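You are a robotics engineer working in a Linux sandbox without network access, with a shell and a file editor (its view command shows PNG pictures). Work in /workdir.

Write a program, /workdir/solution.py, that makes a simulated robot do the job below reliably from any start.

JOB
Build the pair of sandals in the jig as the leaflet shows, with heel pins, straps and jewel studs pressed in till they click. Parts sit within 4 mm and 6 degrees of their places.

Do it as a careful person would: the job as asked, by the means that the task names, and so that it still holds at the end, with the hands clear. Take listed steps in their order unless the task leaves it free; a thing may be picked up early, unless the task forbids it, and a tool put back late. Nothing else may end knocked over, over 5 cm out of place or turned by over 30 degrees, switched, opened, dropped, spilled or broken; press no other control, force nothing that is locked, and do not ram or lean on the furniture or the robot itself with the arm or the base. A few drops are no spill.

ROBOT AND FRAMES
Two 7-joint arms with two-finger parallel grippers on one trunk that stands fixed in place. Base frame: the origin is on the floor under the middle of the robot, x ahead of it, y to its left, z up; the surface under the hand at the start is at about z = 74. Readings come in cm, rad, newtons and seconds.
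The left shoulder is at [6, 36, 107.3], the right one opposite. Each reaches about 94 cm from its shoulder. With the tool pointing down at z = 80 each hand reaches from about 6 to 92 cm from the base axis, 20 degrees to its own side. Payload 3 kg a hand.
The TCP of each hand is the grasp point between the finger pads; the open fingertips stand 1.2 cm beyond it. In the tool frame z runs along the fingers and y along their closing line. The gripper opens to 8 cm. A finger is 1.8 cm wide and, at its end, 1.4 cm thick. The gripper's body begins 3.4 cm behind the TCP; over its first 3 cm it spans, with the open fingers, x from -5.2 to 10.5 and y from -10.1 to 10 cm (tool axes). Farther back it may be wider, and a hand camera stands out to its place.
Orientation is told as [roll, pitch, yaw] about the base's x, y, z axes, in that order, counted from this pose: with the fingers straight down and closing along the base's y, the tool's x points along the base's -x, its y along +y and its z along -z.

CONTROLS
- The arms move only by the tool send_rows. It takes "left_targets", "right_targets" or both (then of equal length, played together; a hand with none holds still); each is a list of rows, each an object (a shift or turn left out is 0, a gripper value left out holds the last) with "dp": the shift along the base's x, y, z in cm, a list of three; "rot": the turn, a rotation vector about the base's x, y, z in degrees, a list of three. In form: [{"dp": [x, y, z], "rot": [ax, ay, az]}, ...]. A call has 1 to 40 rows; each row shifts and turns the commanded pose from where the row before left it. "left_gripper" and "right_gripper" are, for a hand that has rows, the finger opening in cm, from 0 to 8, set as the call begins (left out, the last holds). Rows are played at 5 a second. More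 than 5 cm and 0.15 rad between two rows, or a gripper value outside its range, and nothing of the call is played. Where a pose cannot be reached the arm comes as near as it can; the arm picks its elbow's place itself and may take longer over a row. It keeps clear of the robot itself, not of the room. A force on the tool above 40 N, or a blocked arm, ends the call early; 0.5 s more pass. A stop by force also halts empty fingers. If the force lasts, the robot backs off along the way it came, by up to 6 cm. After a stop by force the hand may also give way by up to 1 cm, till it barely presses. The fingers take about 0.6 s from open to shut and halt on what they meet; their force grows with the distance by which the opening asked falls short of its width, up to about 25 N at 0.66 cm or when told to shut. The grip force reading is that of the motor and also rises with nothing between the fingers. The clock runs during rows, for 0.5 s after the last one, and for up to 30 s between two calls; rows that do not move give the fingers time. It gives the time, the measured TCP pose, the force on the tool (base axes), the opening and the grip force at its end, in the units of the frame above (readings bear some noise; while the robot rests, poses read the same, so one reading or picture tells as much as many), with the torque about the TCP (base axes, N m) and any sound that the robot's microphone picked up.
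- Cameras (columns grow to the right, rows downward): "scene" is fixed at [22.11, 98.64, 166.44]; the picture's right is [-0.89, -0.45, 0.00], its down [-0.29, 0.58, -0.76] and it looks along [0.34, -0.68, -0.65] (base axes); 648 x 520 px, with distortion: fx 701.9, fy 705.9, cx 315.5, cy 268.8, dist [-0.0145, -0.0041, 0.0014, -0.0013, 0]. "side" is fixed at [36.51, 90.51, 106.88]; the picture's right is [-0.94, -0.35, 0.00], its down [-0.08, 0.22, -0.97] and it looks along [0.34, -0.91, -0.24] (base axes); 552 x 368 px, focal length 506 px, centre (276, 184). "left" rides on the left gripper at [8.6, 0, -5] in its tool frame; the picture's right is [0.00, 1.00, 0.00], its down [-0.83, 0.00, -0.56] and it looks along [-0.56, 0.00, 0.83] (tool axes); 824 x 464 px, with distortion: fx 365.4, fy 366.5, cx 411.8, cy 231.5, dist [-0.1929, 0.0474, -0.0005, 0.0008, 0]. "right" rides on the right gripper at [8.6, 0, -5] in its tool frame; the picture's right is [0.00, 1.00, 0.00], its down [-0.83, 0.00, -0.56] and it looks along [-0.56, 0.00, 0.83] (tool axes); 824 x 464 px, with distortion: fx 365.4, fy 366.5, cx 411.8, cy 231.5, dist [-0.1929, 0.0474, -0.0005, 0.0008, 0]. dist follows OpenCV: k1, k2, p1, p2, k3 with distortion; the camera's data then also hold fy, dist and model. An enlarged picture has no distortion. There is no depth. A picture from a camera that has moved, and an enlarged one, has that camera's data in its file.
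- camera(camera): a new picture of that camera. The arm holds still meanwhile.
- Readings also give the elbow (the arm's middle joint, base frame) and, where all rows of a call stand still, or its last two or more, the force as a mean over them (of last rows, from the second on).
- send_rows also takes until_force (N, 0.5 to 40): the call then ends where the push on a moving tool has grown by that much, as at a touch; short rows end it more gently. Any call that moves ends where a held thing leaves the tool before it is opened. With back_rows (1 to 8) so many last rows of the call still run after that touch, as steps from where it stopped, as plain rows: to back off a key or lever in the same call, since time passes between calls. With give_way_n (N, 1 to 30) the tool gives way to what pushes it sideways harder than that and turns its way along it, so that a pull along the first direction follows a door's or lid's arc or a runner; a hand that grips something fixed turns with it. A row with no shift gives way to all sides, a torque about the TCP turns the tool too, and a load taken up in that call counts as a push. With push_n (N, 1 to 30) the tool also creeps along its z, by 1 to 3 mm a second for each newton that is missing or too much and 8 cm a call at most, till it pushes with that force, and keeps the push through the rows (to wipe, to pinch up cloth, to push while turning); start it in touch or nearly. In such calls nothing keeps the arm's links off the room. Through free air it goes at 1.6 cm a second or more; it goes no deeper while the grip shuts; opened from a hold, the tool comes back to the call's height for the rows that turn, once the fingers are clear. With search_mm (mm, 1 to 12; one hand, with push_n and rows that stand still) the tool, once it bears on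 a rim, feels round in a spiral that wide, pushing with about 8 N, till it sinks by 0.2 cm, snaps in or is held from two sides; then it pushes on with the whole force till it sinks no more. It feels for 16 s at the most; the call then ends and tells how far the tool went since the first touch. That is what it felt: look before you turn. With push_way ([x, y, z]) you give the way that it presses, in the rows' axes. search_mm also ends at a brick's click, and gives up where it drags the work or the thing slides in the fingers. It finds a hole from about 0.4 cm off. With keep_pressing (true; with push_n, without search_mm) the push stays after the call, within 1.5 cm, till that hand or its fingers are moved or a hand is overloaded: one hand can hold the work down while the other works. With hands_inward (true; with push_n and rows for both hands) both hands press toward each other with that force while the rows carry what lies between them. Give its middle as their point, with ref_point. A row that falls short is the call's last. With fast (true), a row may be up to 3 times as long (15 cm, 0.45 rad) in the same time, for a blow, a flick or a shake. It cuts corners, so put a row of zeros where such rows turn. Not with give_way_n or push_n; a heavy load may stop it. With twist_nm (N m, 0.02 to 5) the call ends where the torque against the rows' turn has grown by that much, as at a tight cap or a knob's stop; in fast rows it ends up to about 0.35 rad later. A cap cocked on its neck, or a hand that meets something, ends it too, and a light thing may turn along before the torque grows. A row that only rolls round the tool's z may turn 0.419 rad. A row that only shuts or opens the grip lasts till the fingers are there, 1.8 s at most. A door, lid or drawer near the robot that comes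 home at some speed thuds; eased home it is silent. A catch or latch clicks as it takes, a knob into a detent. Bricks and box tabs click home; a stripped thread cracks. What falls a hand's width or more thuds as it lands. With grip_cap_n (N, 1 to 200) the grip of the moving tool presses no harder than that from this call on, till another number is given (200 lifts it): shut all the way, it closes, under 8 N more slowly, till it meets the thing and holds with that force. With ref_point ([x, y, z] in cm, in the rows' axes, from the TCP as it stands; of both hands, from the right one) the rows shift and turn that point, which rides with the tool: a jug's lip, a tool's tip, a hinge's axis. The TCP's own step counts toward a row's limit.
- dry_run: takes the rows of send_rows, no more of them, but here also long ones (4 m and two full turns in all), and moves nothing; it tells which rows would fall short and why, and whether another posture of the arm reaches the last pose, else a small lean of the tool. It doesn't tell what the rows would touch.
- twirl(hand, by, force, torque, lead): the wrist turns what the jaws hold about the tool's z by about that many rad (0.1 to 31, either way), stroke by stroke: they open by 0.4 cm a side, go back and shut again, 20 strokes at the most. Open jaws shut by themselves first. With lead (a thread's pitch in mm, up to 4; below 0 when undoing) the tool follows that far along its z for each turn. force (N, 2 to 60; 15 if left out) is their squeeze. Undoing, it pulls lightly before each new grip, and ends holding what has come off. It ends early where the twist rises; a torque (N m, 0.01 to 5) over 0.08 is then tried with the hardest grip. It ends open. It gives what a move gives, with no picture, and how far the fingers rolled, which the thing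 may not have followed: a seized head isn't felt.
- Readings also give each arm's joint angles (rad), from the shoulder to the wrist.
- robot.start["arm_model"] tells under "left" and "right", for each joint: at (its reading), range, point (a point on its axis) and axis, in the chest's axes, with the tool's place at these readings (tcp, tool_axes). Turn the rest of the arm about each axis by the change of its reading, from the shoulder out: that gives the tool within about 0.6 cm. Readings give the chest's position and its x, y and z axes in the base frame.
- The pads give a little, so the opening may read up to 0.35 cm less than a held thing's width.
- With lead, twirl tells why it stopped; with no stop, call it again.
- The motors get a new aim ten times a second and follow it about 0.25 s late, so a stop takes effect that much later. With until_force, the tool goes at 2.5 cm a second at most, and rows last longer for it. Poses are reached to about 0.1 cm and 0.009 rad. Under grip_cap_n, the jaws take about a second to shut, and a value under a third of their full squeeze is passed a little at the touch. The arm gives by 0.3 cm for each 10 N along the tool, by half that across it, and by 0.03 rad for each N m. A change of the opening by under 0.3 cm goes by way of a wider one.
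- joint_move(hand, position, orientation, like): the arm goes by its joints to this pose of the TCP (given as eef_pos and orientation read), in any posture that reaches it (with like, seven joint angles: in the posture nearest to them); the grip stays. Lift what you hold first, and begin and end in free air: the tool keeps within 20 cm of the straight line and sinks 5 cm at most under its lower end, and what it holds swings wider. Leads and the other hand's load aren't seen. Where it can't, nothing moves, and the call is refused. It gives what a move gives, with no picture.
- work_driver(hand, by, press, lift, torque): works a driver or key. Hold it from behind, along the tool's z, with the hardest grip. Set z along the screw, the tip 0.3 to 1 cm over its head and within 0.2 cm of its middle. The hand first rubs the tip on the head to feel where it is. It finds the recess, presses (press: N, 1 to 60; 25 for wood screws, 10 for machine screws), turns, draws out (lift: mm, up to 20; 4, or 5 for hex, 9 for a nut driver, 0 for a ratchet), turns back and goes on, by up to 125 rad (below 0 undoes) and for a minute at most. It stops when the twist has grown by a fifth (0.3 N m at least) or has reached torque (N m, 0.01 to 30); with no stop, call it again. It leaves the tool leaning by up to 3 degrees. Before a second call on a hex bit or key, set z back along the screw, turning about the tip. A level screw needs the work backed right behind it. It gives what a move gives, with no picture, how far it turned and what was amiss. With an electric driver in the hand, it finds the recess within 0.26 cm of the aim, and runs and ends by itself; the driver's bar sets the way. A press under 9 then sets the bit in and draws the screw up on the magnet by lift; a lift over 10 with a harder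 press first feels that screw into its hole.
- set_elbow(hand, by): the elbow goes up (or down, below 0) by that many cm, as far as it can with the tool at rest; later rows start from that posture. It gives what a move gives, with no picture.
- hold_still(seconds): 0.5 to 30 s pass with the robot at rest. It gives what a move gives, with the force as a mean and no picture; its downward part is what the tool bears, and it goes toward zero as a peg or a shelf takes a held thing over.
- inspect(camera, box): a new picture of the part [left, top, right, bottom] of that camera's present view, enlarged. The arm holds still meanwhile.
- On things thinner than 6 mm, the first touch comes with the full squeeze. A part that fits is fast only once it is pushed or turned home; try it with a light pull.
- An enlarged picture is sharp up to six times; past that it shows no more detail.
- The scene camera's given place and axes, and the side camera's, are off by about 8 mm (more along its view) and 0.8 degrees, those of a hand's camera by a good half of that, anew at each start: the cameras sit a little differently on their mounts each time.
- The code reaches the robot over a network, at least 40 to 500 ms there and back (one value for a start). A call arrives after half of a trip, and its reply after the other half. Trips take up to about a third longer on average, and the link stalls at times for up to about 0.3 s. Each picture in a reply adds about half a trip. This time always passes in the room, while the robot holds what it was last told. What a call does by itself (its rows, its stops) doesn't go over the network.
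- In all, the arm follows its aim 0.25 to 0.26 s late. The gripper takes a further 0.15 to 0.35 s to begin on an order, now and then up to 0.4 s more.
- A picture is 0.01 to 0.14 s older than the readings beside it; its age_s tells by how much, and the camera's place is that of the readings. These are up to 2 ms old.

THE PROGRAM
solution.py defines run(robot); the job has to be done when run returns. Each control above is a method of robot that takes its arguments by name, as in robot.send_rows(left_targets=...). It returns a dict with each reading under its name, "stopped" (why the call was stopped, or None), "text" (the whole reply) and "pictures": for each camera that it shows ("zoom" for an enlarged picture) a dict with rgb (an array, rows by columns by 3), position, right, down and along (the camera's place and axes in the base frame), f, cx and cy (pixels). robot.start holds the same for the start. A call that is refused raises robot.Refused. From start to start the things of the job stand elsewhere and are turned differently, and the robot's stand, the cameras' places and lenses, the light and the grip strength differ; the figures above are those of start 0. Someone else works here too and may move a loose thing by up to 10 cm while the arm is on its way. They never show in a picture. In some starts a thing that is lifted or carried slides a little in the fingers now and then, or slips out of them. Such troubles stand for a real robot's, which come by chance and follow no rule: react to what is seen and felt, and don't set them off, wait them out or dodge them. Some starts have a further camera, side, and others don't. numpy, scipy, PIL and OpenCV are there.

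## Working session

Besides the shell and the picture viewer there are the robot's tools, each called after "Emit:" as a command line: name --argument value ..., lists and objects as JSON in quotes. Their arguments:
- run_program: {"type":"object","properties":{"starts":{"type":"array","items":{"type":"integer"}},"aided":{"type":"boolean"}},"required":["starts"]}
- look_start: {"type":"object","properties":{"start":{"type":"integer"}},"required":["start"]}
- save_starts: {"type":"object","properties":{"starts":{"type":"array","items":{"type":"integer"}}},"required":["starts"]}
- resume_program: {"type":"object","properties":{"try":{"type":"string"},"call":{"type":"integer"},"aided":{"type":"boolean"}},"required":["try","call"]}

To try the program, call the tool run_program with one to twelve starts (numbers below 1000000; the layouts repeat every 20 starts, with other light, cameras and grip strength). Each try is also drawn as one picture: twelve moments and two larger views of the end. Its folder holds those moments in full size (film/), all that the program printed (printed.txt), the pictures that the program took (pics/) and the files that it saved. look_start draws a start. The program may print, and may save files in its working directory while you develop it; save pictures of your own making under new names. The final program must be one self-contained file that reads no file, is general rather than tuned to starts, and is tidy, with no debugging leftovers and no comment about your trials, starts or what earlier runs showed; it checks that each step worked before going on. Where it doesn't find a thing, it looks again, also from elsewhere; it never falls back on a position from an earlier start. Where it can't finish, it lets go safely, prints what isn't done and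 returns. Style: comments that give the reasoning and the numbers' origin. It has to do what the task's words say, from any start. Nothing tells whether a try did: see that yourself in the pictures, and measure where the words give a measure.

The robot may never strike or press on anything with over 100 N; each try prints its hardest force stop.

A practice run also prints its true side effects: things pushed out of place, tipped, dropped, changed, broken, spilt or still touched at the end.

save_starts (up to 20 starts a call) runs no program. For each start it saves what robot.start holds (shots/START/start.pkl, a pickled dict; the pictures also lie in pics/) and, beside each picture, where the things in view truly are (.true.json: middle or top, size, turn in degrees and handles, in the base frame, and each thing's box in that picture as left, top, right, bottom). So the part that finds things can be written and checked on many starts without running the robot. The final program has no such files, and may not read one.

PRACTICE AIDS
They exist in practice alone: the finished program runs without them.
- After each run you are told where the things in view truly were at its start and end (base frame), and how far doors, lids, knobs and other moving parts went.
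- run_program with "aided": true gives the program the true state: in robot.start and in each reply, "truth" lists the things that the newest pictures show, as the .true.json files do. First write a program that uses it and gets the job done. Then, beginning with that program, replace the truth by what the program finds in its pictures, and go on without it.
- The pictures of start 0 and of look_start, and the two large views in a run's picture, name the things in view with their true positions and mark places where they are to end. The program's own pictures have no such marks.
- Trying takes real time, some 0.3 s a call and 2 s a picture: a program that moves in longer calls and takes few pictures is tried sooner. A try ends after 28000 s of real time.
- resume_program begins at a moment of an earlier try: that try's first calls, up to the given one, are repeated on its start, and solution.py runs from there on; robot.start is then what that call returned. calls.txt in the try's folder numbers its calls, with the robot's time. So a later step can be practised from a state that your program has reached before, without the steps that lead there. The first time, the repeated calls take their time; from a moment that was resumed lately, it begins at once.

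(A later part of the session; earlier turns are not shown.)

```bash
cd /workdir; cat src/c_vision.py
```

```text
# ---------------------------------------------------------------- pictures

def colour_tables():
    """For each colour its chance, 0 to 255, over a grid of 64 x 64 x 64 tints."""
    tints = np.indices((64, 64, 64), np.float32).reshape(3, -1).T * TINT_STEP + TINT_LOW
    odds = {name: np.exp(-0.5 * (((tints - mean) / spread) ** 2).sum(axis=1)) / np.prod(spread)
            for name, (mean, spread) in COLOURS.items()}
    total = sum(odds.values()) + 2      # the 2 is a floor for colours of no class
    return {name: np.uint8(255 * value / total) for name, value in odds.items()}


TINT_LOW, TINT_STEP = np.float32([-0.7, -0.5, 2.6]), np.float32([0.021, 0.024, 0.05])
CHANCES = colour_tables()


class View:
    """A pinhole picture and where it was taken from."""

    def __init__(self, picture, hand=None, mount=np.eye(4), cast=np.zeros(3)):
        self.hand, self.cast = hand, cast
        self.f, self.cx, self.cy = picture["f"], picture["cx"], picture["cy"]
        self.rgb = picture["rgb"]
        self.valid = np.ones(self.rgb.shape[:2], np.uint8)
        if "dist" in picture:
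            self.straighten(picture)
        u, _, vt = np.linalg.svd(np.array([picture["right"], picture["down"], picture["along"]]).T)
        self.told = pose(picture["position"], u @ vt)
        self.pose = self.told @ mount
        self.screens = np.zeros((0, 3, 3))      # triangles, in the camera's frame, that block its sight
        self.levels, self.coats, self.votes = {}, {}, None

    def straighten(self, picture):
        """Takes the lens's distortion out; the picture grows so as to keep its corners."""
        height, width = self.rgb.shape[:2]
        size = (int(width * 1.25), int(height * 1.2))
        old = np.array([[self.f, 0, self.cx], [0, picture["fy"], self.cy], [0, 0, 1]])
        self.cx, self.cy = size[0] / 2, size[1] / 2
        new = np.array([[self.f, 0, self.cx], [0, self.f, self.cy], [0, 0, 1]])
        maps = cv2.initUndistortRectifyMap(old, np.array(picture["dist"]), None, new, size, cv2.CV_32FC1)
        self.rgb = cv2.remap(self.rgb, *maps, cv2.INTER_CUBIC, borderMode=cv2.BORDER_REPLICATE)
        self.valid = cv2.erode(cv2.remap(self.valid, *maps, cv2.INTER_NEAREST), np.ones((5, 5)))

    def local(self, points):
        return (points - self.pose[:3, 3]) @ self.pose[:3, :3]

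    def pixels(self, local):
        return local[..., :2] / np.maximum(local[..., 2:], 0.5) * self.f + [self.cx, self.cy]

    def project(self, points):
        return self.pixels(self.local(points))

    def rays(self, pixels):
        pixels = np.asarray(pixels, float)
        flat = (pixels - [self.cx, self.cy]) / self.f
        return unit(np.concatenate([flat, np.ones_like(flat[..., :1])], axis=-1) @ self.pose[:3, :3].T)

    def look_up(self, image, pixels, outside=0):
        """Values of a one-channel image of this picture's size at these pixels."""
        column, row = np.rint(pixels[..., 0]).astype(int), np.rint(pixels[..., 1]).astype(int)
        inside = (column >= 0) & (column < image.shape[1]) & (row >= 0) & (row < image.shape[0])
        return np.where(inside, image[row * inside, column * inside], outside)

    def shows(self, points):
        local = self.local(np.asarray(points))
        return (local[..., 2] > 2) & (self.look_up(self.valid, self.pixels(local)) > 0)

    def tints(self):
        """Each pixel's two colour ratios and brightness, with the camera's cast taken out."""
        r, g, b = np.log(cv2.GaussianBlur(self.rgb, (0, 0), 0.8) + np.float32(8)).transpose(2, 0, 1)
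        return np.stack([r - g, g - b, (r + g + b) / 3], axis=-1) - np.float32(self.cast)

    def off_colour(self):
        """By how much the wood and the green table differ from their usual tints."""
        some = self.tints()[::4, ::4][self.valid[::4, ::4] > 0]
        off = np.vstack([some - COLOURS[name][0] for name in ("wood", "green")] + [np.zeros(3)])
        return np.median(off[(np.abs(off[:, :2]) < 0.12).all(axis=1)], axis=0)

    def coat(self, paint):
        """For each pixel the chance, 0 to 255, that it has one of these colours."""
        if not self.coats:
            bins = np.clip((self.tints() - TINT_LOW) / TINT_STEP + 0.5, 0, 63).astype(np.int32) @ np.int32([4096, 64, 1])
            self.coats.update({(name,): table[bins] for name, table in CHANCES.items()})
        if paint not in self.coats:
            self.coats[paint] = sum(self.coats[name, ] for name in paint)
        return self.coats[paint]

    def steps(self, scale, within):
        """For each pixel, 0 to 1, whether a sharp step in colour lies near. scale is in pixels to a cm."""
        blur = max(0.6, 0.04 * scale)
        colours = np.log(cv2.GaussianBlur(self.rgb, (0, 0), blur) + np.float32(20))
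        slope = np.hypot(cv2.Sobel(colours, -1, 1, 0), cv2.Sobel(colours, -1, 0, 1)).max(axis=2) * blur
        size = int(within * scale / 2) * 2 + 1
        return cv2.dilate(np.clip(slope / 0.25 - 0.5, 0, 1), np.ones((size, size)))

    def cover(self, groups, margin):
        """The pixels in or near the convex outline of one of these groups of points."""
        mask = np.zeros_like(self.valid)
        for points in groups:
            outline = cv2.convexHull(np.rint(self.project(points)).astype(np.int32))
            if self.local(points)[:, 2].min() > 0.5:
                cv2.polylines(cv2.fillConvexPoly(mask, outline, 1), [outline], True, 1, margin)
        return mask > 0

    def profiles(self, pixels, step):
        """Log colour at these pixels, smoothed to suit samples that lie step pixels apart.

        The logarithm gives an edge on a black part about the weight of one on a white part.
        """
        level = int(np.clip(np.floor(np.log2(max(step, 1)) + 0.3), 0, 4))
        if level not in self.levels:
            image = self.rgb
            for _ in range(level):
                image = cv2.pyrDown(image)
            self.levels[level] = image if level else cv2.GaussianBlur(image, (0, 0), 0.6)
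        colours = cv2.remap(self.levels[level], np.float32(pixels / 2 ** level), None, cv2.INTER_LINEAR,
                            borderMode=cv2.BORDER_REPLICATE)
        return np.log(colours + np.float32(20))

    def depths(self, triangles):
        """Depth of the nearest of these triangles and the screens, for every third pixel."""
        nearness = np.full(self.valid[::3, ::3].shape, 1e-3, np.float32)
        corners = np.concatenate([self.local(triangles), self.screens])
        rows, columns = np.indices(nearness.shape, np.float32) * 3
        for triangle in corners[(corners[..., 2].max(axis=1) > 1) & (np.linalg.det(corners) < -1e-6)]:
            outline = []        # what lies more than 1 cm before the camera
            for a, b in zip(triangle, np.roll(triangle, -1, axis=0)):
                outline += [a] * bool(a[2] > 1)
                if (a[2] > 1) != (b[2] > 1):
                    outline.append(a + (b - a) * (1 - a[2]) / (b[2] - a[2]))
            spots = np.rint(self.pixels(np.array(outline)) / 3).astype(np.int32)
            low, high = np.maximum(spots.min(axis=0), 0), np.maximum(spots.max(axis=0) + 1, 0)
            window = np.s_[low[1]:high[1], low[0]:high[0]]
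            if nearness[window].size:
                inside = cv2.fillConvexPoly(np.zeros(nearness[window].shape, np.uint8), spots - low, 1)
                a, b, c = np.linalg.solve(triangle, np.ones(3))
                plane = (a * (columns[window] - self.cx) + b * (rows[window] - self.cy)) / self.f + c
                nearness[window] = np.maximum(nearness[window], np.minimum(plane, 1 / max(triangle[:, 2].min(), 1)) * inside)
        return 1 / nearness

    def hides(self, points, triangles):
        """Which of the points lie behind one of the triangles or of this view's screens."""
        local = self.local(points)
        corners = np.concatenate([self.local(triangles), self.screens])
        corners = corners[(corners[..., 2].max(axis=1) > 1) & (np.linalg.det(corners) < -1e-9)]
        flat, spots = corners[..., :2] / np.maximum(corners[..., 2:], 1e-3), local[:, :2] / local[:, 2:]
        low, high = flat.min(axis=1), flat.max(axis=1)
        near = (high > spots.min(axis=0)).all(axis=1) & (low < spots.max(axis=0)).all(axis=1)
        corners, low, high = corners[near], low[near], high[near]
        i, j = np.nonzero((spots[:, :1] > low[:, 0]) & (spots[:, :1] < high[:, 0])
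                          & (spots[:, 1:] > low[:, 1]) & (spots[:, 1:] < high[:, 1]))
        # The point as a mix of the three corners: all shares positive and over 1 in sum is behind.
        shares = np.einsum("nk,nkc->nc", local[i], np.linalg.inv(corners)[j])
        behind = (shares.min(axis=1) > 0) & (shares.sum(axis=1) > 1 + 0.05 / local[i, 2])
        return np.bincount(i[behind], minlength=len(points)) > 0


class Edges:
    """The edge samples of a shape that one view should show, and where it does show them."""

    def __init__(self, view, shape, at, blockers=(), most=320):
        self.view, self.shape = view, shape
        sight = apply(inverse(at), view.pose[:3, 3]) - shape.edge
        front1, front2 = dots(sight, shape.normal1) > 0, dots(sight, shape.normal2) > 0
        wanted = (front1 != front2) | (front1 & shape.sharp)
        wanted &= np.abs(dots(unit(sight), shape.tangent)) < 0.93
        index = np.nonzero(wanted & view.shows(apply(at, shape.edge)))[0]
        self.wanted = shape.length[wanted].sum()
        if len(index):
            lift = np.where(shape.mark[index], 0.25, 0.03)      # a hole's rim may lie down in a groove
            proud = shape.edge[index] + lift[:, None] * unit(shape.normal1[index] + shape.normal2[index])
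            index = index[~view.hides(apply(at, proud), np.concatenate([apply(at, shape.triangles), *blockers]))]
        self.seen = shape.length[index].sum()
        self.index = index[::max(1, int(np.ceil(len(index) / most)))]
        self.contour = (front1 != front2)[self.index]
        self.outline = self.contour | shape.mark[self.index]
        # Across a contour, the way out of the shape lies between its two faces' normals.
        self.outward = (shape.normal1 + shape.normal2)[self.index]

    def search(self, at, reach):
        """Looks up to reach cm to both sides of each sample for the step in colour that is its edge."""
        view, steps = self.view, 8
        local = view.local(apply(at, self.shape.edge[self.index]))
        tangent = self.shape.tangent[self.index] @ at[:3, :3].T @ view.pose[:3, :3]
        pixels = view.pixels(local)
        along = unit(view.pixels(local + 0.01 * tangent) - pixels)
        across = along[:, ::-1] * [1, -1]
        outward = view.pixels(local + 0.01 * self.outward @ at[:3, :3].T @ view.pose[:3, :3]) - pixels
        across *= np.where(dots(across, outward) < 0, -1, 1)[:, None]
        self.scale = view.f / np.median(local[:, 2])            # pixels to a cm
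        step = max(0.8, reach * self.scale / steps)
        offsets = np.arange(-steps - 2, steps + 3) * step
        beside = min(1.5 * step + 1, 0.12 * self.scale)
        line = pixels[:, None] + offsets[:, None] * across[:, None]
        colours = sum(view.profiles(line + way * beside * along[:, None], step) for way in (-1, 0, 1)) / 3
        slope = np.sqrt((colours[:, 2:] - colours[:, :-2]) ** 2 @ np.ones(3))
        before, middle, after = slope[:, :-2], slope[:, 1:-1], slope[:, 2:]
        peak = (middle >= before) & (middle > after) & (middle > 0.035)
        nearness = np.exp(-0.5 * (np.arange(-steps, steps + 1) / (0.6 * steps)) ** 2)
        fitting = np.ones(middle.shape)
        if self.shape.paint and reach > 0.12:
            # In a wide search, favour a step that has the shape's own colour on its inner side only.
            gap = max(step, 2.0)
            inner, outer = (view.look_up(view.coat(self.shape.paint), pixels[:, None] + (
                offsets[2:-2, None] + way * gap) * across[:, None]) / 255 for way in (-1, 1))
            fitting = np.where(self.contour[:, None], 0.25 + 0.75 * np.maximum(inner - outer, 0), 0.5)
        best = np.argmax(peak * np.minimum(middle, 0.6) ** 0.7 * nearness * fitting, axis=1)
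        rows = np.arange(len(best))
        self.fitting = fitting[rows, best]
        b, m, a = before[rows, best], middle[rows, best], after[rows, best]
        offset = (best - steps + 0.5 * (b - a) / np.minimum(b - 2 * m + a, -1e-6) * peak[rows, best]) * step
        self.strength = m * peak[rows, best]
        # Each find is kept as the plane through the camera and the edge, in the camera's frame.
        found = (pixels + offset[:, None] * across - [view.cx, view.cy]) / view.f
        self.planes = unit(np.cross(np.c_[found, np.ones(len(found))], np.c_[along, np.zeros(len(found))]))

    def errors(self, at):
        """Sample points, the normals of their planes, and their distances from these planes."""
        points = apply(at, self.shape.edge[self.index])
        normals = self.planes @ self.view.pose[:3, :3].T
        return points, normals, dots(points - self.view.pose[:3, 3], normals)

    def weights(self, errors, reach, ease=1):
        """Weak steps count less, and so do finds that disagree with the rest (Cauchy weights).

        A crease inside the outline is trusted only in a narrow search: in a wide one it is drawn to
        the stronger outline beside it. Neighbouring samples err alike, so a view counts as 40 at most.
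        """
        spread = max(0.22 * reach, 0.6 / self.scale)
        trust = np.minimum(self.strength / 0.15, 1) * np.where(self.outline, 1, 0.15 if reach > 0.12 else 0.6)
        trust = trust * self.fitting * min(1, 40 / len(errors))
        return trust / (1 + (errors / spread / ease) ** 2) ** 2 / (spread + 0.01) ** 2

    def found(self, at):
        """The share of the outline that the picture shows within 0.04 cm, or 1.2 pixels."""
        close = np.abs(self.errors(at)[2]) < max(0.04, 1.2 / self.scale)
        return np.average(close * np.minimum(self.strength / 0.1, 1), weights=np.where(self.outline, 1, 0.2))


def twist_between(a, b, about):
    """The twist about a point that takes pose a to pose b."""
    return np.r_[apply(b @ inverse(a), about) - about, turn_between(a, b)]


def slack(shift, degrees, axes=np.eye(3)):
    """Inverse covariance of a pose that is known to within so many cm and degrees, in these axes."""
    both = np.kron(np.eye(2), axes)
    return both @ np.diag(1 / np.r_[np.ones(3) * shift, np.radians(np.ones(3) * degrees)] ** 2) @ both.T


def fit(shape, at, views, reaches, known=slack(1.5, 20), blockers=(), about=None):
    """Moves a shape till its edges lie on those in the views, with ever narrower searches.

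    Returns the pose, the share of its visible outline that was found, and the share that was visible.
    """
    start, finds = at, []
    about = apply(at, shape.centre) if about is None else about
    for number, reach in enumerate(reaches):
        if number % 2 == 0:
            finds = [Edges(view, shape, at, blockers) for view in views]
            finds = [e for e in finds if len(e.index) > 8]
        for edges in finds:
            edges.search(at, reach)
        for ease in (4, 2, 1.3, 1):
            normal, pull = known.copy(), known @ twist_between(start, at, about)
            for edges in finds:
                points, planes, errors = edges.errors(at)
                slopes = np.c_[planes, np.cross(points - about, planes)]
                weighted = slopes * edges.weights(errors, reach, ease)[:, None]
                normal += weighted.T @ slopes
                pull += weighted.T @ errors
            at = twisted(at, -np.linalg.solve(normal, pull), about)
    if not finds:
        return start, 0.0, 0.0
    seen = [e.seen for e in finds]
    return at, np.average([e.found(at) for e in finds], weights=seen), max(e.seen / e.wanted for e in finds)


# ---------------------------------------------------------------- the bench and the cameras' mounts

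def find_bench(views, table):
    """Rough pose of the bench: the place and turn at which its plan best matches wood and green."""
    cell = 0.5
    x, y = np.meshgrid(np.arange(15, 115, cell), np.arange(-80, 80, cell), indexing="ij")
    ground = np.stack([x, y, np.full_like(x, table + 0.4)], axis=-1)
    votes = np.zeros(x.shape, np.float32)
    for view in views:
        r, g, b = np.log(cv2.blur(view.rgb, (3, 3)) + np.float32(10)).transpose(2, 0, 1)
        wooden = ((r > g + 0.06) & (g > b + 0.22)).astype(np.float32) - (g > r + 0.1)
        votes += view.look_up(wooden, view.project(ground)) * view.shows(ground)
    size, centre = 200, np.array([14.0, 0])
    plan = np.zeros((size, size), np.float32)
    for solid, value in [(box(-8, 32, -40, 40, 0, 1), -1)] + [(s, 1) for s in WOOD]:
        corners = (solid[0, :, :2] - centre) / cell + size / 2
        cv2.fillPoly(plan, [np.rint(corners[:, ::-1]).astype(np.int32)], value)
    best = (-np.inf, None)
    for degrees in np.arange(-40, 41, 2.0):
        turned = cv2.warpAffine(plan, cv2.getRotationMatrix2D((size / 2, size / 2), degrees, 1), (size, size))
        match = cv2.filter2D(np.clip(votes, -1, 1), -1, turned, borderType=cv2.BORDER_CONSTANT)
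        spot = np.unravel_index(match.argmax(), match.shape)
        if match[spot] > best[0]:
            rotation = turn(Z, degrees)
            best = (match[spot], pose([x[spot], y[spot], table] - rotation[:, :2] @ centre, rotation))
    return best[1], best[0] / np.abs(plan).sum()


def calibrate(views, bench, mount):
    """The bench's pose in one arm's readings, and how that arm's camera really sits on its mount.

    The bench gives the camera's aim; the open fingers, which are close by, give its place on the hand.
    """
    fingers = Shape(finger_solids(8), step=0.1)
    start, about = bench, apply(bench, BENCH.centre)
    known = np.zeros((12, 12))
    known[:6, :6], known[6:, 6:] = slack((2, 2, 0.5), (0.3, 0.3, 3)), slack(0.6, 0.6)
    for reach in (1.6, 1.2, 0.8, 0.5, 0.3, 0.2, 0.12):
        finds = []
        for view in views:
            tool = view.told @ inverse(CAMERA)
            view.pose = view.told @ mount
            view.screens = np.zeros((0, 3, 3))
            finds.append((Edges(view, fingers, tool), tool, min(reach, 0.6)))
            view.screens = view.local(apply(tool, fingers.triangles))
            finds.append((Edges(view, BENCH, bench, most=500), None, reach))
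        finds = [f for f in finds if len(f[0].index) > 8]
        for edges, tool, width in finds:
            edges.search(bench if tool is None else tool, width)
        for ease in (4, 2, 1.3, 1):
            off = np.r_[twist_between(start, bench, about), mount[:3, 3], turn_between(np.eye(4), mount)]
            normal, pull = known.copy(), known @ off
            for edges, tool, width in finds:
                points, planes, errors = edges.errors(bench if tool is None else tool)
                slopes = np.c_[np.c_[planes, np.cross(points - about, planes)] * (tool is None),
                               -edges.planes, -np.cross(edges.view.local(points), edges.planes)]
                weighted = slopes * edges.weights(errors, width, ease)[:, None] * (4 if tool is None else 0.3)
                normal += weighted.T @ slopes
                pull += weighted.T @ errors
            step = -np.linalg.solve(normal, pull)
            bench, mount = twisted(bench, step[:6], about), mount @ twisted(np.eye(4), step[6:], np.zeros(3))
            for view in views:
                view.pose = view.told @ mount
    return bench, mount, np.mean([edges.found(bench) for edges, tool, _ in finds if tool is None])
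```

```bash
cd /workdir; cat src/d_search.py; cat tools/build.py
```

```text
# ---------------------------------------------------------------- finding loose parts

HUES = ("black", "beige", "grey", "brown", "blue", "gold", "edge")
SEEN = 0.6      # the least score at which a part counts as seen; wrong readings score about 0.2 to 0.5
CLEAR = 0.76    # from this score on, no look-alike is to be feared
NARROWING = (0.8, 0.5, 0.3, 0.2, 0.12, 0.08)        # cm to each side of an edge in which a fit looks for it


class Ground:
    """Height of the highest thing at each spot of the table, in cells of 0.1 cm."""

    CELL, CORNER, SIZE = 0.1, np.array([-36.0, -72.0]), (920, 1440)

    def __init__(self, solids):
        self.heights, self.widened = np.zeros(self.SIZE, np.float32), {}
        layers = []
        for solid in solids:
            count = 1 if np.allclose(solid[0, :, :2], solid[-1, :, :2], atol=0.3) else 100
            rings = np.linspace(solid[0], solid[-1], count + 1)
            layers += [(upper[0, 2], lower) for lower, upper in zip(rings, rings[1:])]
        for height, outline in sorted(layers, key=lambda layer: layer[0]):
            cv2.fillConvexPoly(self.heights, self.cells(outline)[:, ::-1].astype(np.int32), float(height))

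    def bearing(self, parts):
        """This ground with parts lying on it."""
        other = copy.copy(self)
        other.heights, other.widened = self.heights.copy(), {}
        for part in parts:
            cloud = apply(part.at, part.shape.cloud)
            np.maximum.at(other.heights, tuple(self.cells(cloud).T), np.float32(cloud[:, 2]))
        return other

    def cells(self, points):
        return np.clip(((points[..., :2] - self.CORNER) / self.CELL + 0.5).astype(int), 0, np.array(self.SIZE) - 1)

    def at(self, points, within):
        """The greatest height within so many cm of each point, or the least if within is negative."""
        size = 2 * round(abs(within) / self.CELL) + 1
        if (within > 0, size) not in self.widened:
            disc = cv2.getStructuringElement(cv2.MORPH_ELLIPSE if size < 16 else cv2.MORPH_RECT, (size, size))
            self.widened[within > 0, size] = (cv2.dilate if within > 0 else cv2.erode)(self.heights, disc)
        cells = self.cells(points)
        return self.widened[within > 0, size][cells[..., 0], cells[..., 1]]


def spins(shape, degrees=15):
    """The turns about its own axis after which a part is the same."""
    return [pose(rotation=turn(Z, spin)) for spin in np.arange(0, 360, max(360 / shape.symmetry, degrees))]


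def twin(shape, at, like):
    """Of the poses in which a part looks the same, the one nearest to another pose."""
    if shape.symmetry == ROUND:
        return pose(at[:3, 3], align(like[:3, 2], at[:3, 2]) @ like[:3, :3])
    return max((at @ spin for spin in spins(shape)), key=lambda other: np.sum(other[:3, :3] * like[:3, :3]))


def stable(shape, down):
    """A part rests with this way down if tipping it 7 degrees to any side lifts its middle."""
    corners = shape.hull - shape.middle
    tipped = unit(down + 0.12 * ring(circle(0, 0, 1, 8), 0) @ align(Z, down).T)
    return (corners @ tipped.T).max(axis=0).min() > (corners @ down).max()


def stances(shape):
    """The ways in which a part can rest, as rotations from upright. Upright, as in a rack, comes first."""
    corners, downs = shape.hull - shape.middle, [-Z]
    for down in sorted(ConvexHull(corners).equations[:, :3], key=lambda d: (corners @ d).max()):
        if stable(shape, down):
            if shape.symmetry == ROUND:
                down = np.array([np.hypot(*down[:2]), 0, down[2]])
            twins = [down, down * [-1, -1, 1]][:shape.symmetry]
            if min(angle(other, downs).min() for other in twins) > (12 if shape.radius > 5 else 30):
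                downs.append(down)
    return [align(down, -Z) for down in downs]


class Template:
    """What the colour volume should hold round a part in one stance, measured from its anchor.

    Mostly the faces that look upward count: the steep ones of a shiny part mirror the bench. A fringe
    beside the part has to lack its colour, so that it doesn't match inside something larger. Polished
    steel may take on any colour, so there the upper edges count as much, and one of them is the anchor.
    """

    def __init__(self, shape, stance, count):
        skin = shape.skin @ stance.T
        hues = np.array([HUES.index(c) for c in shape.colours])[shape.skin_solid]
        up = (shape.skin_normal @ stance.T)[:, 2]
        weight = np.cumsum(np.maximum(up + 0.25, 0) ** 2)
        inner = np.searchsorted(weight, (np.arange(count) + 0.5) / count * weight[-1])
        around = (skin[inner][:, None] + ring(circle(0, 0, 0.9, 6), 0)).reshape(-1, 3)
        outer = np.nonzero(cKDTree(skin[:, :2]).query(around[:, :2])[0] > 0.55)[0]
        outer = outer[np.linspace(0, len(outer) - 1, count // 2).astype(int)]
        points, self.hues = np.r_[skin[inner], around[outer]], np.r_[hues[inner], hues[inner[outer // 6]]]
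        self.weights = np.float32([1 / count] * count + [-1 / count] * len(outer))
        self.hue = np.bincount(hues[inner]).argmax()
        if shape.polished:
            upper = shape.edge[shape.sharp & (np.maximum(shape.normal1 @ stance[2], shape.normal2 @ stance[2]) > 0.5)]
            upper = upper[np.linspace(0, len(upper) - 1, count).astype(int)] @ stance.T
            self.hue = HUES.index("edge")
            points, self.hues = np.r_[points, upper], np.r_[self.hues, [self.hue] * count]
            self.hues[count:count + len(outer)] = self.hue
            self.weights = np.r_[self.weights * np.repeat([0.3, 1], [count, len(outer)]), [0.7 / count] * count]
        own = points[(self.hues == self.hue) & (self.weights > 0)]
        anchor = own[np.linalg.norm(own - own.mean(axis=0), axis=1).argmin()]
        self.points, self.height, self.part = points - anchor, anchor[2] - skin[:, 2].min(), pose(-anchor, stance)


STANCES = {name: stances(shape) for name, shape in SHAPES.items()}
PROPPED = {"shank": [turn(Y, degrees) for degrees in (-32, 14, 28, 180, 142)]}      # it often leans on a rack
TEMPLATES = {name: [(Template(shape, s, 36), Template(shape, s, 140)) for s in STANCES[name] + PROPPED.get(name, [])]
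             for name, shape in SHAPES.items()}


class Volume:
    """For each colour and each spot over the table: 1 if all views show that colour there, -1 if all
    show bare bench. Another part's colour counts as 0, for that part may only stand in front, and so
    does whatever the bench or a known part accounts for."""

    CELL, SPARE = 0.35, 12      # spare layers below and above keep a template's points inside

    def __init__(self, views, low, high, bench, known):
        self.low = np.array([low[0], low[1], -self.SPARE * self.CELL])
        rows, columns = np.ceil((np.array(high) - low) / self.CELL).astype(int)
        heights = np.arange(0, 8.5, self.CELL)
        total = np.zeros((2, len(heights), rows, columns, 4), np.float32)
        for view in views:
            votes, tops = self.votes(view, bench, known)
            halves = [np.ascontiguousarray(half) for half in np.split(votes, 2, axis=2)]
            lens = np.array([[view.f, 0, view.cx], [0, view.f, view.cy], [0, 0, 3]]) / 3 @ view.pose[:3, :3].T
            for layer, height in enumerate(heights):
                plane = lens @ np.c_[Y * self.CELL, X * self.CELL, np.r_[low, height] - view.pose[:3, 3]]
                for sums, half in zip(total, halves):
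                    sums[layer] += cv2.warpPerspective(cv2.copyTo(half, np.uint8(tops < height + 0.5)), plane,
                                                       (columns, rows), flags=cv2.WARP_INVERSE_MAP | cv2.INTER_LINEAR)
        total = np.concatenate(np.moveaxis(total, -1, 1))
        self.values = np.zeros((len(HUES), len(heights) + 2 * self.SPARE, rows, columns), np.float32)
        self.values[:, :self.SPARE - 1] = -1
        self.values[:, self.SPARE:-self.SPARE] = total[:-1] / np.maximum(total[-1], 1.5 * 255)
        # Edges are thin, so they get a halo by which a rough guess can find them.
        self.values[-1] = (self.values[-1] + ndimage.maximum_filter(self.values[-1], (5, 3, 3))) / 2
        self.strides = np.array([columns, 1, rows * columns])

    def votes(self, view, bench, known):
        """For every third pixel the colours' chances and its worth, and the height of the fixed thing there."""
        scale = 0.8 * view.f / view.pose[2, 3]
        margin = int(0.5 * scale) + 3
        if view.votes is None:
            depths, clutter = view.depths(bench.triangles), view.depths(mesh(bench.clutter))
            rays = view.rays(np.moveaxis(np.indices(depths.shape)[::-1], 0, -1) * 3)
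            tops = view.pose[2, 3] + rays[..., 2] / (rays @ view.pose[:3, 2]) * depths
            # A far view is coarse, and the leaflets' drawings have every colour of the kit.
            plain = ~ndimage.binary_dilation((clutter <= depths) & (clutter < 500), iterations=2)
            worth = np.clip(-30 * rays[..., 2] / view.pose[2, 3], 0, 1.2) * (rays[..., 2] < -0.2) * plain * view.valid[::3, ::3]
            bare = np.float32(view.coat(("green", "jig", "wood")))
            steps = view.steps(scale, self.CELL) * 510 - 255
            steps[view.cover(list(BENCH.corners[np.unique(BENCH.ends[BENCH.sharp], axis=0)]) + MARKINGS, margin) & (steps > -40)] = -40
            coats = [view.coat((hue,)) - bare for hue in HUES[:-1]] + [steps, np.full_like(bare, 255)]
            view.votes = np.float32(np.stack([cv2.blur(c, (3, 3))[::3, ::3] * worth for c in coats], axis=-1)), tops
        votes = view.votes[0].copy()
        for part in known:
            cover = view.cover([apply(part.at, part.shape.hull)], margin)[::3, ::3]
            if part.shape.paint == ("black",):      # steel that lies on it stands out all the same
                cover &= votes[..., HUES.index("grey")] < 0.4 * votes[..., -1]
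            for hue in map(HUES.index, part.shape.paint + ("edge",)):
                votes[cover, hue] = np.minimum(votes[cover, hue], -0.15 * votes[cover, -1])
        return votes, view.votes[1]

    def cells(self, offsets):
        return np.rint(offsets / self.CELL).astype(np.int32) @ self.strides

    def match(self, template, cells):
        return self.values.take(cells + template.hues * self.values[0].size, mode="clip") @ template.weights

    def seeds(self, hue, spacing):
        """The spot that has a colour most clearly, out of each small block that has it at all."""
        layer, row, column = np.nonzero(self.values[hue] > 0.25)
        spots = (np.c_[row, column, layer] * self.CELL + self.low)[np.argsort(-self.values[hue, layer, row, column])]
        return spots[np.unique(np.floor(spots / spacing) @ [1, 1e3, 1e6], return_index=True)[1]]

    def guesses(self, name, ground, most):
        """Likely poses of a part: every turn of every stance at every spot of its colour, then refined."""
        shape, rough = SHAPES[name], []
        for number, (coarse, fine) in enumerate(TEMPLATES[name]):
            spots = self.seeds(coarse.hue, 1.05 if shape.radius > 8 else 0.7)
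            lowest, give = spots[:, 2] - coarse.height, 0.5 + 0.2 * shape.radius
            spots = spots[(lowest > -give) & (lowest < ground.at(spots, min(shape.radius, 6)) + give) & (ground.at(spots, 0) < 11)]
            span = 360 / shape.symmetry if abs(coarse.part[2, 2]) > 0.99 else 360
            turns = Rotation.from_rotvec(np.outer(np.arange(0, span, min(30, 60 / shape.radius)), Z), degrees=True).as_matrix()
            cells = self.cells(spots - self.low)[:, None]
            scores = np.array([self.match(coarse, cells + self.cells(coarse.points @ t.T)) for t in turns])
            best = [np.unravel_index(flat, scores.shape) for flat in np.argsort(-scores.ravel())[:300]]
            rough += [(scores[t, s], pose(spots[s], turns[t]) @ fine.part, number) for t, s in best if scores[t, s] > 0.1]
        refined = [(*self.refine(shape, TEMPLATES[name][number][1], at), number)
                   for _, at, number in varied(shape, rough, 1.2, 3 * most)]
        return [at for score, at, _ in varied(shape, refined, 0.6, most) if score > 0.2]

    def refine(self, shape, template, at):
        """Climbs to the best match nearby: tries small moves at random and follows the best tenth."""
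        at, random = at @ inverse(template.part), np.random.default_rng(0)
        for size in (1, 1, 0.8, 0.6, 0.45, 0.3):
            steps = random.normal(size=(90, 6)) * size * np.r_[0.3, 0.3, 0.3, [min(0.2, 0.9 / shape.radius)] * 3]
            turns = Rotation.from_rotvec(steps[:, 3:]).as_matrix() @ at[:3, :3]
            points = template.points @ turns.transpose(0, 2, 1) + (at[:3, 3] + steps[:, :3])[:, None]
            scores = self.match(template, self.cells(points - self.low))
            best = np.argsort(-scores)[:8]
            at = twisted(at, steps[best].mean(axis=0), at[:3, 3])
        return scores[best].mean(), at @ template.part


def apart(shape, a, b):
    """How far a part's ends lie apart in two poses (b may be many); turns that look alike don't count."""
    ends = np.c_[shape.centre + np.r_[np.eye(3), -np.eye(3)] * shape.radius * 0.7, np.ones(6)].T
    ends = ends[:, 2::3] if shape.symmetry == ROUND else ends
    twins = [ends, ends * [[-1], [-1], [1], [1]]][:shape.symmetry]
    return np.min([np.linalg.norm(a @ ends - b @ other, axis=-2).mean(axis=-1) for other in twins], axis=0)


def varied(shape, guesses, distance, most):
    """The best of these (score, pose, stance) that lie apart from one another.

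    Some places and stances match more easily than others, so each counts less once it has had a turn.
    """
    if not guesses:
        return []
    scores, poses, numbers = (np.array(column) for column in zip(*guesses))
    middles, kept = (poses @ np.r_[shape.centre, 1])[:, :2], []
    while len(kept) < most and np.isfinite(scores.max()):
        best = scores.argmax()
        kept.append(guesses[best])
        near, alike = np.linalg.norm(middles - middles[best], axis=1) < 1 + shape.radius / 2, numbers == numbers[best]
        scores = np.where(apart(shape, poses[best], poses) > distance, scores - near * (0.05 + 0.06 * alike), -np.inf)
    return kept


def settled(name, at, ground):
    """The pose in which a part would rest on level ground, if it is within 25 degrees of one."""
    shape, down = SHAPES[name], -at[2, :3]
    downs = np.array([-stance[2] @ spin[:3, :3].T for stance in STANCES[name] for spin in spins(shape, 5)])
    nearest = downs[angle(downs, down).argmin()]
    if angle(nearest, down) > 25:
        return None
    middle = apply(at, shape.centre)
    at = pose(middle, align(at[:3, :3] @ nearest, -Z)) @ shifted(at, -middle)
    points = apply(at, shape.points)
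    return shifted(at, -Z * np.clip((points[:, 2] - ground.at(points, 0)).min(), -0.6, 0.6))


def painted(shape, at, views, blockers):
    """The share of a part's visible, upward faces that the views show in the part's own colours.

    Polished steel may show any colour, but where it is black it is only a sole's empty groove.
    """
    shown = weight = 0.0
    some = np.s_[::max(1, len(shape.skin) // 150)]
    normals = shape.skin_normal[some] @ at[:3, :3].T
    points = apply(at, shape.skin[some]) + 0.03 * normals
    for view in views:
        facing = dots(normals, unit(view.pose[:3, 3] - points))
        index = np.nonzero((facing > 0.2) & view.shows(points))[0]
        if len(index):
            index = index[~view.hides(points[index], np.concatenate([apply(at, shape.triangles), *blockers]))]
            worth = facing[index] * np.maximum(normals[index, 2] + 0.25, 0.1) ** 2
            coat = 255 - view.coat(("black",)) if shape.polished else view.coat(shape.paint)
            shown += worth @ view.look_up(coat, view.project(points[index])) / 255
            weight += worth.sum()
    return shown / max(weight, 1e-6)


def best_views(shape, at, views, blockers, most):
    """The views that show most of a part, and largest."""
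    points = apply(at, shape.skin[::max(1, len(shape.skin) // 24)]) + 0.15 * Z
    worth = []
    for view in views:
        shown = points[view.shows(points)]
        clear = (~view.hides(shown, np.concatenate(blockers))).sum() / len(points) if len(shown) else 0
        worth.append(clear ** 2 * min(view.f / np.linalg.norm(points[0] - view.pose[:3, 3]), 40) * (clear > 0.3))
    return [views[i] for i in np.argsort(worth)[::-1][:most] if worth[i] > 0]


class Part:
    """One part of the kit where it was last seen, with the share of its outline that was found there."""

    def __init__(self, name, at, score=0, views=()):
        self.name, self.shape, self.at, self.score, self.views = name, SHAPES[name], at, score, list(views)
        self.fitted = self.examined = False
        self.laid = 0           # how often it has been laid aside
        self.checks = 0         # how often it has been checked in a seat since it was put there
        self.failures = []      # the grips that went wrong on it

    def doubt(self):
        """It may have moved, so it is to be looked at again before it is handled."""
        self.score, self.examined = 0, False

    def adopt(self, reading):
        self.name, self.shape, self.at, self.score, self.views = reading.name, reading.shape, reading.at, reading.score, reading.views

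    def points(self):
        return apply(self.at, self.shape.points)

    def triangles(self):
        return apply(self.at, self.shape.triangles)

    def centre(self):
        return apply(self.at, self.shape.centre)

    def overlaps(self, other):
        """Whether one of the two takes up room of the other, as two readings of one thing do."""
        far = np.linalg.norm(self.centre() - other.centre()) > self.shape.radius + other.shape.radius
        if far or set(self.shape.paint).isdisjoint(other.shape.paint):
            return False
        a, b = self.points(), other.points()
        return max((cKDTree(a).query(b)[0] < 0.3).mean(), (cKDTree(b).query(a)[0] < 0.3).mean()) > 0.17


def look_alikes(part, wanted):
    """Other readings of the same blob: the part turned end for end or over, and its sister part."""
    sisters = {"left": "right", "right": "left", "tall": "low", "low": "tall"}
    first, *rest = part.name.split()
    names = {part.name, " ".join([sisters.get(first, first)] + rest)}
    slope = turn(Y, np.degrees(np.arctan(-np.polyfit(*part.shape.skin[:, ::2].T, 1)[0])) * (part.shape.radius > 5))
    half_turns = [np.eye(3)] + [turn(axis, 180) for axis in slope.T][:1 if part.shape.symmetry > 1 else 3]
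    slides = (0, -1.2, 1.2) if part.shape.polished else (0,)        # its long, straight edges fit at any of these
    if part.shape.radius < 1.5:        # all but a ball, so any stance may be the true one
        return [(part.name, pose(part.centre(), turn(Z, heading) @ stance) @ pose(-part.shape.centre))
                for stance in STANCES[part.name] for heading in range(0, 360, 360 if abs(stance[2, 2]) > 0.99 else 60)]
    return [(name, part.at @ pose(part.shape.middle + slide * slope[:, 0], half) @ pose(-SHAPES[name].middle))
            for name in sorted(names & set(wanted)) for half in half_turns for slide in slides]


class Bench:
    """What is known of the work place, in the bench's frame."""

    def __init__(self):
        self.parts, self.phantoms = [], []      # phantoms: finds that a closer look didn't bear out
        self.put_up(leaflet(-25, 25))

    def put_up(self, stand):
        self.clutter = CLUTTER + [stand]
        self.triangles, self.bare = mesh(JIG + WOOD + self.clutter), Ground(JIG + STEEL + WOOD + self.clutter)
        self.solid = Ground(JIG + BOARDS + RESTS + self.clutter)        # less the holders, whose holes a part may stand in

    def find_leaflet(self, views):
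        """The leaflet behind the jig isn't fixed to the racks; till it is found it is taken to be wider."""
        shape = Shape([leaflet(-21, 21)], colours=["grey"], step=0.5)
        known = slack((0.7, 0.7, 0.01), (0.01, 0.01, 2))
        at, score, _ = max((fit(shape, pose((0, y, 0)), views, (0.8, 0.5, 0.3, 0.2, 0.12), known, [mesh(WOOD)])
                            for y in np.arange(-4.8, 5, 1.2)), key=lambda found: found[1])
        if score > 0.45:
            self.put_up(apply(at, leaflet(-21.4, 21.4)))

    def missing(self):
        return list((collections.Counter(KIT) - collections.Counter(part.name for part in self.parts)).elements())

    def others(self, *parts):
        return [p for p in self.parts if p not in parts]

    def blockers(self, parts, near):
        """Triangles of the fixed things, and of those parts that are close enough to hide this point.

        The parts are taken as 0.15 cm lower, so that a sole doesn't hide what lies in its groove.
        """
        return [self.triangles] + [p.triangles() - 0.15 * Z for p in parts if np.linalg.norm(p.centre() - near) < p.shape.radius + 12]

    def judge(self, name, at, views, others, ground, tilt=15):
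        """Fits a guess to the pictures. It scores less if it has the wrong colour, floats or sinks in."""
        shape = SHAPES[name]
        blockers = self.blockers(others, apply(at, shape.centre))
        views = best_views(shape, at, views, blockers, 4)
        if len(views) < 2:
            return Part(name, at, 0, views)
        at, edges, visible = fit(shape, at, views, NARROWING, slack(0.6, (tilt, tilt, 15)), blockers)
        points = apply(at, shape.points)
        floats, sinks = (points[:, 2] - ground.at(points, 0.3)).min(), (self.solid.at(points, -0.5) - points[:, 2]).max()
        rests = np.interp(max(floats, sinks), [0.25, 1], [1, 0.5])
        colour = np.interp(painted(shape, at, views, blockers), [0.2, 0.55], [0.5, 1])
        return Part(name, at, edges * rests * colour * np.interp(visible, [0.2, 0.6], [0.6, 1]), views)

    def best_reading(self, find, readings, views, others, ground):
        """Tries other readings of a find; one that rests on level ground is the likelier."""
        scored = [(find.score, find)]
        for name, at in readings:
            level = settled(name, at, ground)
            tries = [(0.04, level, 0.3)] * (level is not None) + [(0, at, 15)] * bool(level is None or SHAPES[name].radius > 4)
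            for bonus, start, tilt in tries:
                part = self.judge(name, start, views, others, ground, tilt)
                scored.append((part.score + bonus, part))
        return max(scored, key=lambda reading: reading[0])[1]

    def read_again(self, part, views, thorough=False):
        """A new reading of a known part; a thorough one also weighs its look-alikes."""
        others = self.others(part)
        ground, names = self.bare.bearing(others), self.missing() + [part.name]
        find = self.judge(part.name, part.at, views, others, ground)
        readings = look_alikes(find, names) if thorough else [(find.name, find.at)]
        return self.best_reading(find, readings, views, others, ground)

    def search(self, views, low, high):
        """Adds the missing parts that lie between two corners, the clearest first, and returns the doubtful finds.

        What is found is taken out of the colour volume, so that fainter things stand out in the next pass.
        """
        def new(find):
            return find.name in self.missing() and not any(map(find.overlaps, self.parts)) and not any(
                p.name == find.name and apart(p.shape, p.at, find.at) < 1 for p in self.phantoms)

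        explained, finds = None, []
        for needed, most in ((CLEAR, 2), (0.68, 5), (SEEN, 12)):
            wanted = self.missing()
            if wanted and explained != len(self.parts):
                explained, volume = len(self.parts), Volume(views, low, high, self, self.parts)
                ground = self.bare.bearing(self.parts)
            finds = [self.judge(name, at, views, self.parts, ground) for name in sorted(set(wanted))
                     for at in volume.guesses(name, ground, most + wanted.count(name))]
            finds.sort(key=lambda p: -p.score)
            for find in finds:
                if find.score > needed - 0.22 and new(find):
                    best = self.best_reading(find, look_alikes(find, self.missing()), views, self.parts, ground)
                    if best.score > needed and new(best):
                        self.parts.append(best)
        return list(filter(new, finds))
import glob,sys
s=''.join(open(f).read() for f in sorted(glob.glob('/workdir/src/*.py')))
for f in sys.argv[1:]: s+='\n\n'+open(f).read()
open('/workdir/solution.py','w').write(s); compile(s,'solution.py','exec'); print(len(s.splitlines()),'lines')
```

```bash
cd /workdir; python tools/build.py tools/x_dev.py; cat devcfg.json; df -h /workdir | tail -1; du -sh runs
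```

```text
2775 lines
{"setbacks":7,"verbose":1,"fits":1,"seconds":3600}
/dev/vda        252G  5.1G   77G   7% /
3.4G	runs
```

Emit:
run_program --starts '[50,51,52,54]' --aided true

```text
start 50: the program ran to its end; ended at 1373 s after 723 calls; force stops 0; side effects: none; picture: runs/022_start50/film.png
truly, at the start (base frame, cm): heel tip middle [80.2, 3.8, 75.3], turned 19.0 degrees; pegged heel middle [79.4, 10.6, 76.6], turned 5.0 degrees; left slotted sole middle [61.1, 13.5, 77.3], turned 0.0 degrees; bent shank middle [58.3, 37.4, 74.1], turned -13.0 degrees; left footbed middle [61.1, 24.6, 77.2], turned 0.0 degrees; heel tip middle [76.4, -7.7, 75.3], turned -94.0 degrees; pegged heel middle [78.8, -14.9, 76.6], turned -47.0 degrees; right slotted sole middle [61.1, -19.5, 77.3], turned 0.0 degrees; bent shank middle [62.0, -39.8, 75.2], turned -43.0 degrees; right footbed middle [61.1, -30.6, 77.2], turned 0.0 degrees; padded heel pin middle [86.6, 31.4, 76.6], turned 75.0 degrees; tall silver strap middle [79.8, 31.3, 77.0], turned -173.0 degrees; low glitter strap middle [72.8, 35.3, 75.9], turned -115.0 degrees; jewel stud middle [91.9, 26.8, 74.8], turned -122.0 degrees; padded heel pin middle [59.9, -2.2, 75.7], turned -104.0 degrees; tall silver strap middle [77.0, -29.8, 77.4], turned 0.0 degrees
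truly, at the end (base frame, cm): heel tip middle [52.2, 2.0, 75.7], turned -2.0 degrees; pegged heel middle [52.2, 2.1, 77.6], turned -2.0 degrees; left slotted sole middle [61.0, 2.0, 77.1], turned 0.0 degrees; left footbed middle [61.0, 2.0, 77.6], turned 0.0 degrees; heel tip middle [52.3, -7.9, 75.7], turned 1.0 degrees; pegged heel middle [52.3, -7.9, 77.6], turned 1.0 degrees; right slotted sole middle [61.1, -7.9, 77.1], turned 0.0 degrees; bent shank middle [55.8, -7.9, 77.6], turned 0.0 degrees; right footbed middle [61.1, -7.9, 77.6], turned 0.0 degrees; padded heel pin middle [52.5, 2.0, 77.7], turned 115.0 degrees; tall silver strap middle [64.4, 2.0, 77.7], turned -180.0 degrees; low glitter strap middle [68.4, 2.0, 76.9], turned 180.0 degrees; jewel stud middle [64.4, 2.0, 80.7], turned 141.0 degrees; padded heel pin middle [52.6, -7.9, 77.7], turned 43.0 degrees; tall silver strap middle [64.5, -7.9, 77.7], turned 0.0 degrees; low glitter strap middle [68.5, -7.9, 76.9], turned 0.0 degrees

start 51: the program ran to its end; ended at 1944 s after 941 calls; force stops 0; side effects: none; picture: runs/022_start51/film.png
truly, at the start (base frame, cm): heel tip middle [79.0, 10.6, 75.3], turned -7.0 degrees; pegged heel middle [79.0, 21.4, 76.6], turned 10.0 degrees; left slotted sole middle [60.2, 7.1, 76.6], turned -137.0 degrees; bent shank middle [49.2, 48.1, 74.1], turned -178.0 degrees; left footbed middle [61.1, 34.6, 77.2], turned 0.0 degrees; heel tip middle [80.3, 3.1, 75.3], turned 2.0 degrees; pegged heel middle [79.6, -4.7, 76.6], turned 5.0 degrees; right slotted sole middle [61.1, -9.5, 77.3], turned 0.0 degrees; bent shank middle [83.7, -17.7, 74.6], turned -6.0 degrees; right footbed middle [61.1, -20.6, 77.2], turned 0.0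 degrees; padded heel pin middle [70.1, 23.1, 75.7], turned 141.0 degrees; tall silver strap middle [73.6, 46.4, 77.0], turned -63.0 degrees; low glitter strap middle [93.2, 35.0, 75.9], turned 86.0 degrees; jewel stud middle [66.3, 48.3, 74.8], turned 104.0 degrees; padded heel pin middle [93.6, -23.1, 74.9], turned 17.0 degrees; tall silver strap middle [67.9, -29.2, 77.2], turned 120.0 degrees
truly, at the end (base frame, cm): heel tip middle [52.4, 12.0, 75.7], turned 0.0 degrees; pegged heel middle [52.3, 12.0, 77.6], turned 0.0 degrees; left slotted sole middle [61.1, 11.9, 77.1], turned 0.0 degrees; bent shank middle [55.8, 12.0, 77.6], turned 0.0 degrees; left footbed middle [61.1, 34.6, 77.2], turned 0.0 degrees; heel tip middle [52.3, 2.1, 75.7], turned 0.0 degrees; pegged heel middle [52.3, 2.1, 77.6], turned 0.0 degrees; right slotted sole middle [61.1, 2.1, 77.1], turned 0.0 degrees; bent shank middle [83.7, -17.7, 74.6], turned -6.0 degrees; right footbed middle [61.1, -20.6, 77.2], turned 0.0 degrees; padded heel pin middle [70.1, 23.1, 75.7], turned 141.0 degrees; tall silver strap middle [73.6, 46.4, 77.0], turned -63.0 degrees; low glitter strap middle [93.2, 35.0, 75.9], turned 86.0 degrees; jewel stud middle [66.3, 48.3, 74.8], turned 104.0 degrees; padded heel pin middle [93.6, -23.1, 74.9], turned 17.0 degrees; tall silver strap middle [67.9, -29.2, 77.2], turned 120.0 degrees
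353 Setback: no shank is to be seen
422 Setback: no shank is to be seen
493 Setback: no shank is to be seen
734 Setback: no shank is to be seen
805 Setback: no shank is to be seen
871 Setback: no shank is to be seen
941 Setback: no shank is to be seen

start 52: the program ran to its end; ended at 1609 s after 789 calls; force stops 0; side effects: none; picture: runs/022_start52/film.png
truly, at the start (base frame, cm): heel tip middle [77.9, 8.9, 75.3], turned 57.0 degrees; pegged heel middle [90.6, 33.2, 76.2], turned 80.0 degrees; left slotted sole middle [55.1, 11.5, 76.8], turned 180.0 degrees; bent shank middle [61.4, 45.9, 75.0], turned 67.0 degrees; left footbed middle [61.1, 34.6, 77.2], turned 0.0 degrees; heel tip middle [78.3, -4.7, 75.3], turned -134.0 degrees; pegged heel middle [89.2, -30.3, 76.2], turned 26.0 degrees; right slotted sole middle [61.1, -9.5, 77.3], turned 0.0 degrees; bent shank middle [50.0, -34.8, 74.1], turned -174.0 degrees; right footbed middle [61.1, -20.6, 77.2], turned 0.0 degrees; padded heel pin middle [75.0, 49.4, 74.9], turned 100.0 degrees; tall silver strap middle [79.9, 41.9, 77.0], turned -69.0 degrees; low glitter strap middle [75.2, 22.2, 76.3], turned 78.0 degrees; jewel stud middle [56.0, 26.9, 75.2], turned 131.0 degrees; padded heel pin middle [66.8, -0.2, 75.7], turned 109.0 degrees; tall silver strap middle [56.0, -0.5, 77.6], turned 109.0 degrees
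truly, at the end (base frame, cm): heel tip middle [52.4, 12.0, 75.7], turned -1.0 degrees; pegged heel middle [52.3, 11.9, 77.6], turned 0.0 degrees; left slotted sole middle [61.1, 11.9, 77.1], turned 0.0 degrees; bent shank middle [55.8, 11.9, 77.6], turned 0.0 degrees; left footbed middle [61.1, 11.9, 77.6], turned 0.0 degrees; heel tip middle [52.4, 2.1, 75.7], turned 0.0 degrees; pegged heel middle [52.3, 2.0, 77.6], turned 0.0 degrees; right slotted sole middle [61.2, 2.0, 77.1], turned 0.0 degrees; bent shank middle [55.9, 2.0, 77.6], turned 0.0 degrees; right footbed middle [61.2, 2.1, 77.6], turned 0.0 degrees; padded heel pin middle [52.6, 12.0, 77.7], turned 156.0 degrees; tall silver strap middle [64.5, 11.9, 77.7], turned -180.0 degrees; low glitter strap middle [68.5, 11.9, 76.9], turned 180.0 degrees; jewel stud middle [64.5, 11.9, 80.7], turned 128.0 degrees; padded heel pin middle [52.7, 2.1, 77.8], turned -116.0 degrees; tall silver strap middle [64.6, 2.0, 77.7], turned 0.0 degrees
33 Setback: the jig and the racks aren't where they seemed to be

start 54: the program ran to its end; ended at 1749 s after 799 calls; force stops 0; side effects: none; picture: runs/022_start54/film.png
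truly, at the start (base frame, cm): heel tip middle [77.3, 5.8, 75.3], turned -146.0 degrees; pegged heel middle [79.7, 38.7, 76.2], turned 162.0 degrees; left slotted sole middle [61.1, 13.5, 77.3], turned 0.0 degrees; bent shank middle [55.7, 32.8, 77.5], turned 0.0 degrees; left footbed middle [61.1, 24.6, 77.2], turned 0.0 degrees; heel tip middle [76.8, 13.2, 75.3], turned -163.0 degrees; pegged heel middle [60.6, -21.2, 76.6], turned 97.0 degrees; right slotted sole middle [62.5, -8.0, 76.6], turned -176.0 degrees; bent shank middle [59.2, -39.4, 75.0], turned -148.0 degrees; right footbed middle [61.1, -30.6, 77.2], turned 0.0 degrees; padded heel pin middle [69.0, 34.6, 75.2], turned -164.0 degrees; tall silver strap middle [64.1, 0.9, 77.6], turned 98.0 degrees; low glitter strap middle [77.1, 18.8, 75.3], turned 66.0 degrees; jewel stud middle [49.4, 39.8, 74.8], turned 39.0 degrees; padded heel pin middle [71.7, -44.5, 74.9], turned 30.0 degrees; tall silver strap middle [81.1, -42.7, 76.8], turned -23.0 degrees
truly, at the end (base frame, cm): heel tip middle [52.3, -8.0, 75.7], turned 0.0 degrees; pegged heel middle [52.4, 2.0, 77.6], turned 0.0 degrees; left slotted sole middle [61.2, 2.0, 77.1], turned 0.0 degrees; bent shank middle [55.8, 1.9, 77.6], turned 0.0 degrees; left footbed middle [61.2, 2.0, 77.6], turned 0.0 degrees; heel tip middle [52.4, 2.0, 75.7], turned 0.0 degrees; pegged heel middle [52.2, -8.0, 77.6], turned 0.0 degrees; right slotted sole middle [61.1, -8.0, 77.1], turned 0.0 degrees; bent shank middle [55.7, -8.0, 77.6], turned 1.0 degrees; right footbed middle [61.1, -8.0, 77.6], turned 0.0 degrees; padded heel pin middle [52.7, 2.0, 77.7], turned -91.0 degrees; tall silver strap middle [64.6, 2.0, 77.7], turned 0.0 degrees; low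 glitter strap middle [77.1, 18.8, 75.3], turned 66.0 degrees; jewel stud middle [49.4, 39.8, 74.8], turned 39.0 degrees; padded heel pin middle [52.5, -8.0, 77.7], turned 81.0 degrees; tall silver strap middle [64.5, -7.9, 77.7], turned 0.0 degrees
342 Setback: the left footbed slipped out of the left hand
627 Setback: no low strap is to be seen
661 Setback: no low strap is to be seen
696 Setback: no low strap is to be seen
730 Setback: no low strap is to be seen
764 Setback: no low strap is to be seen
799 Setback: no low strap is to be seen
```

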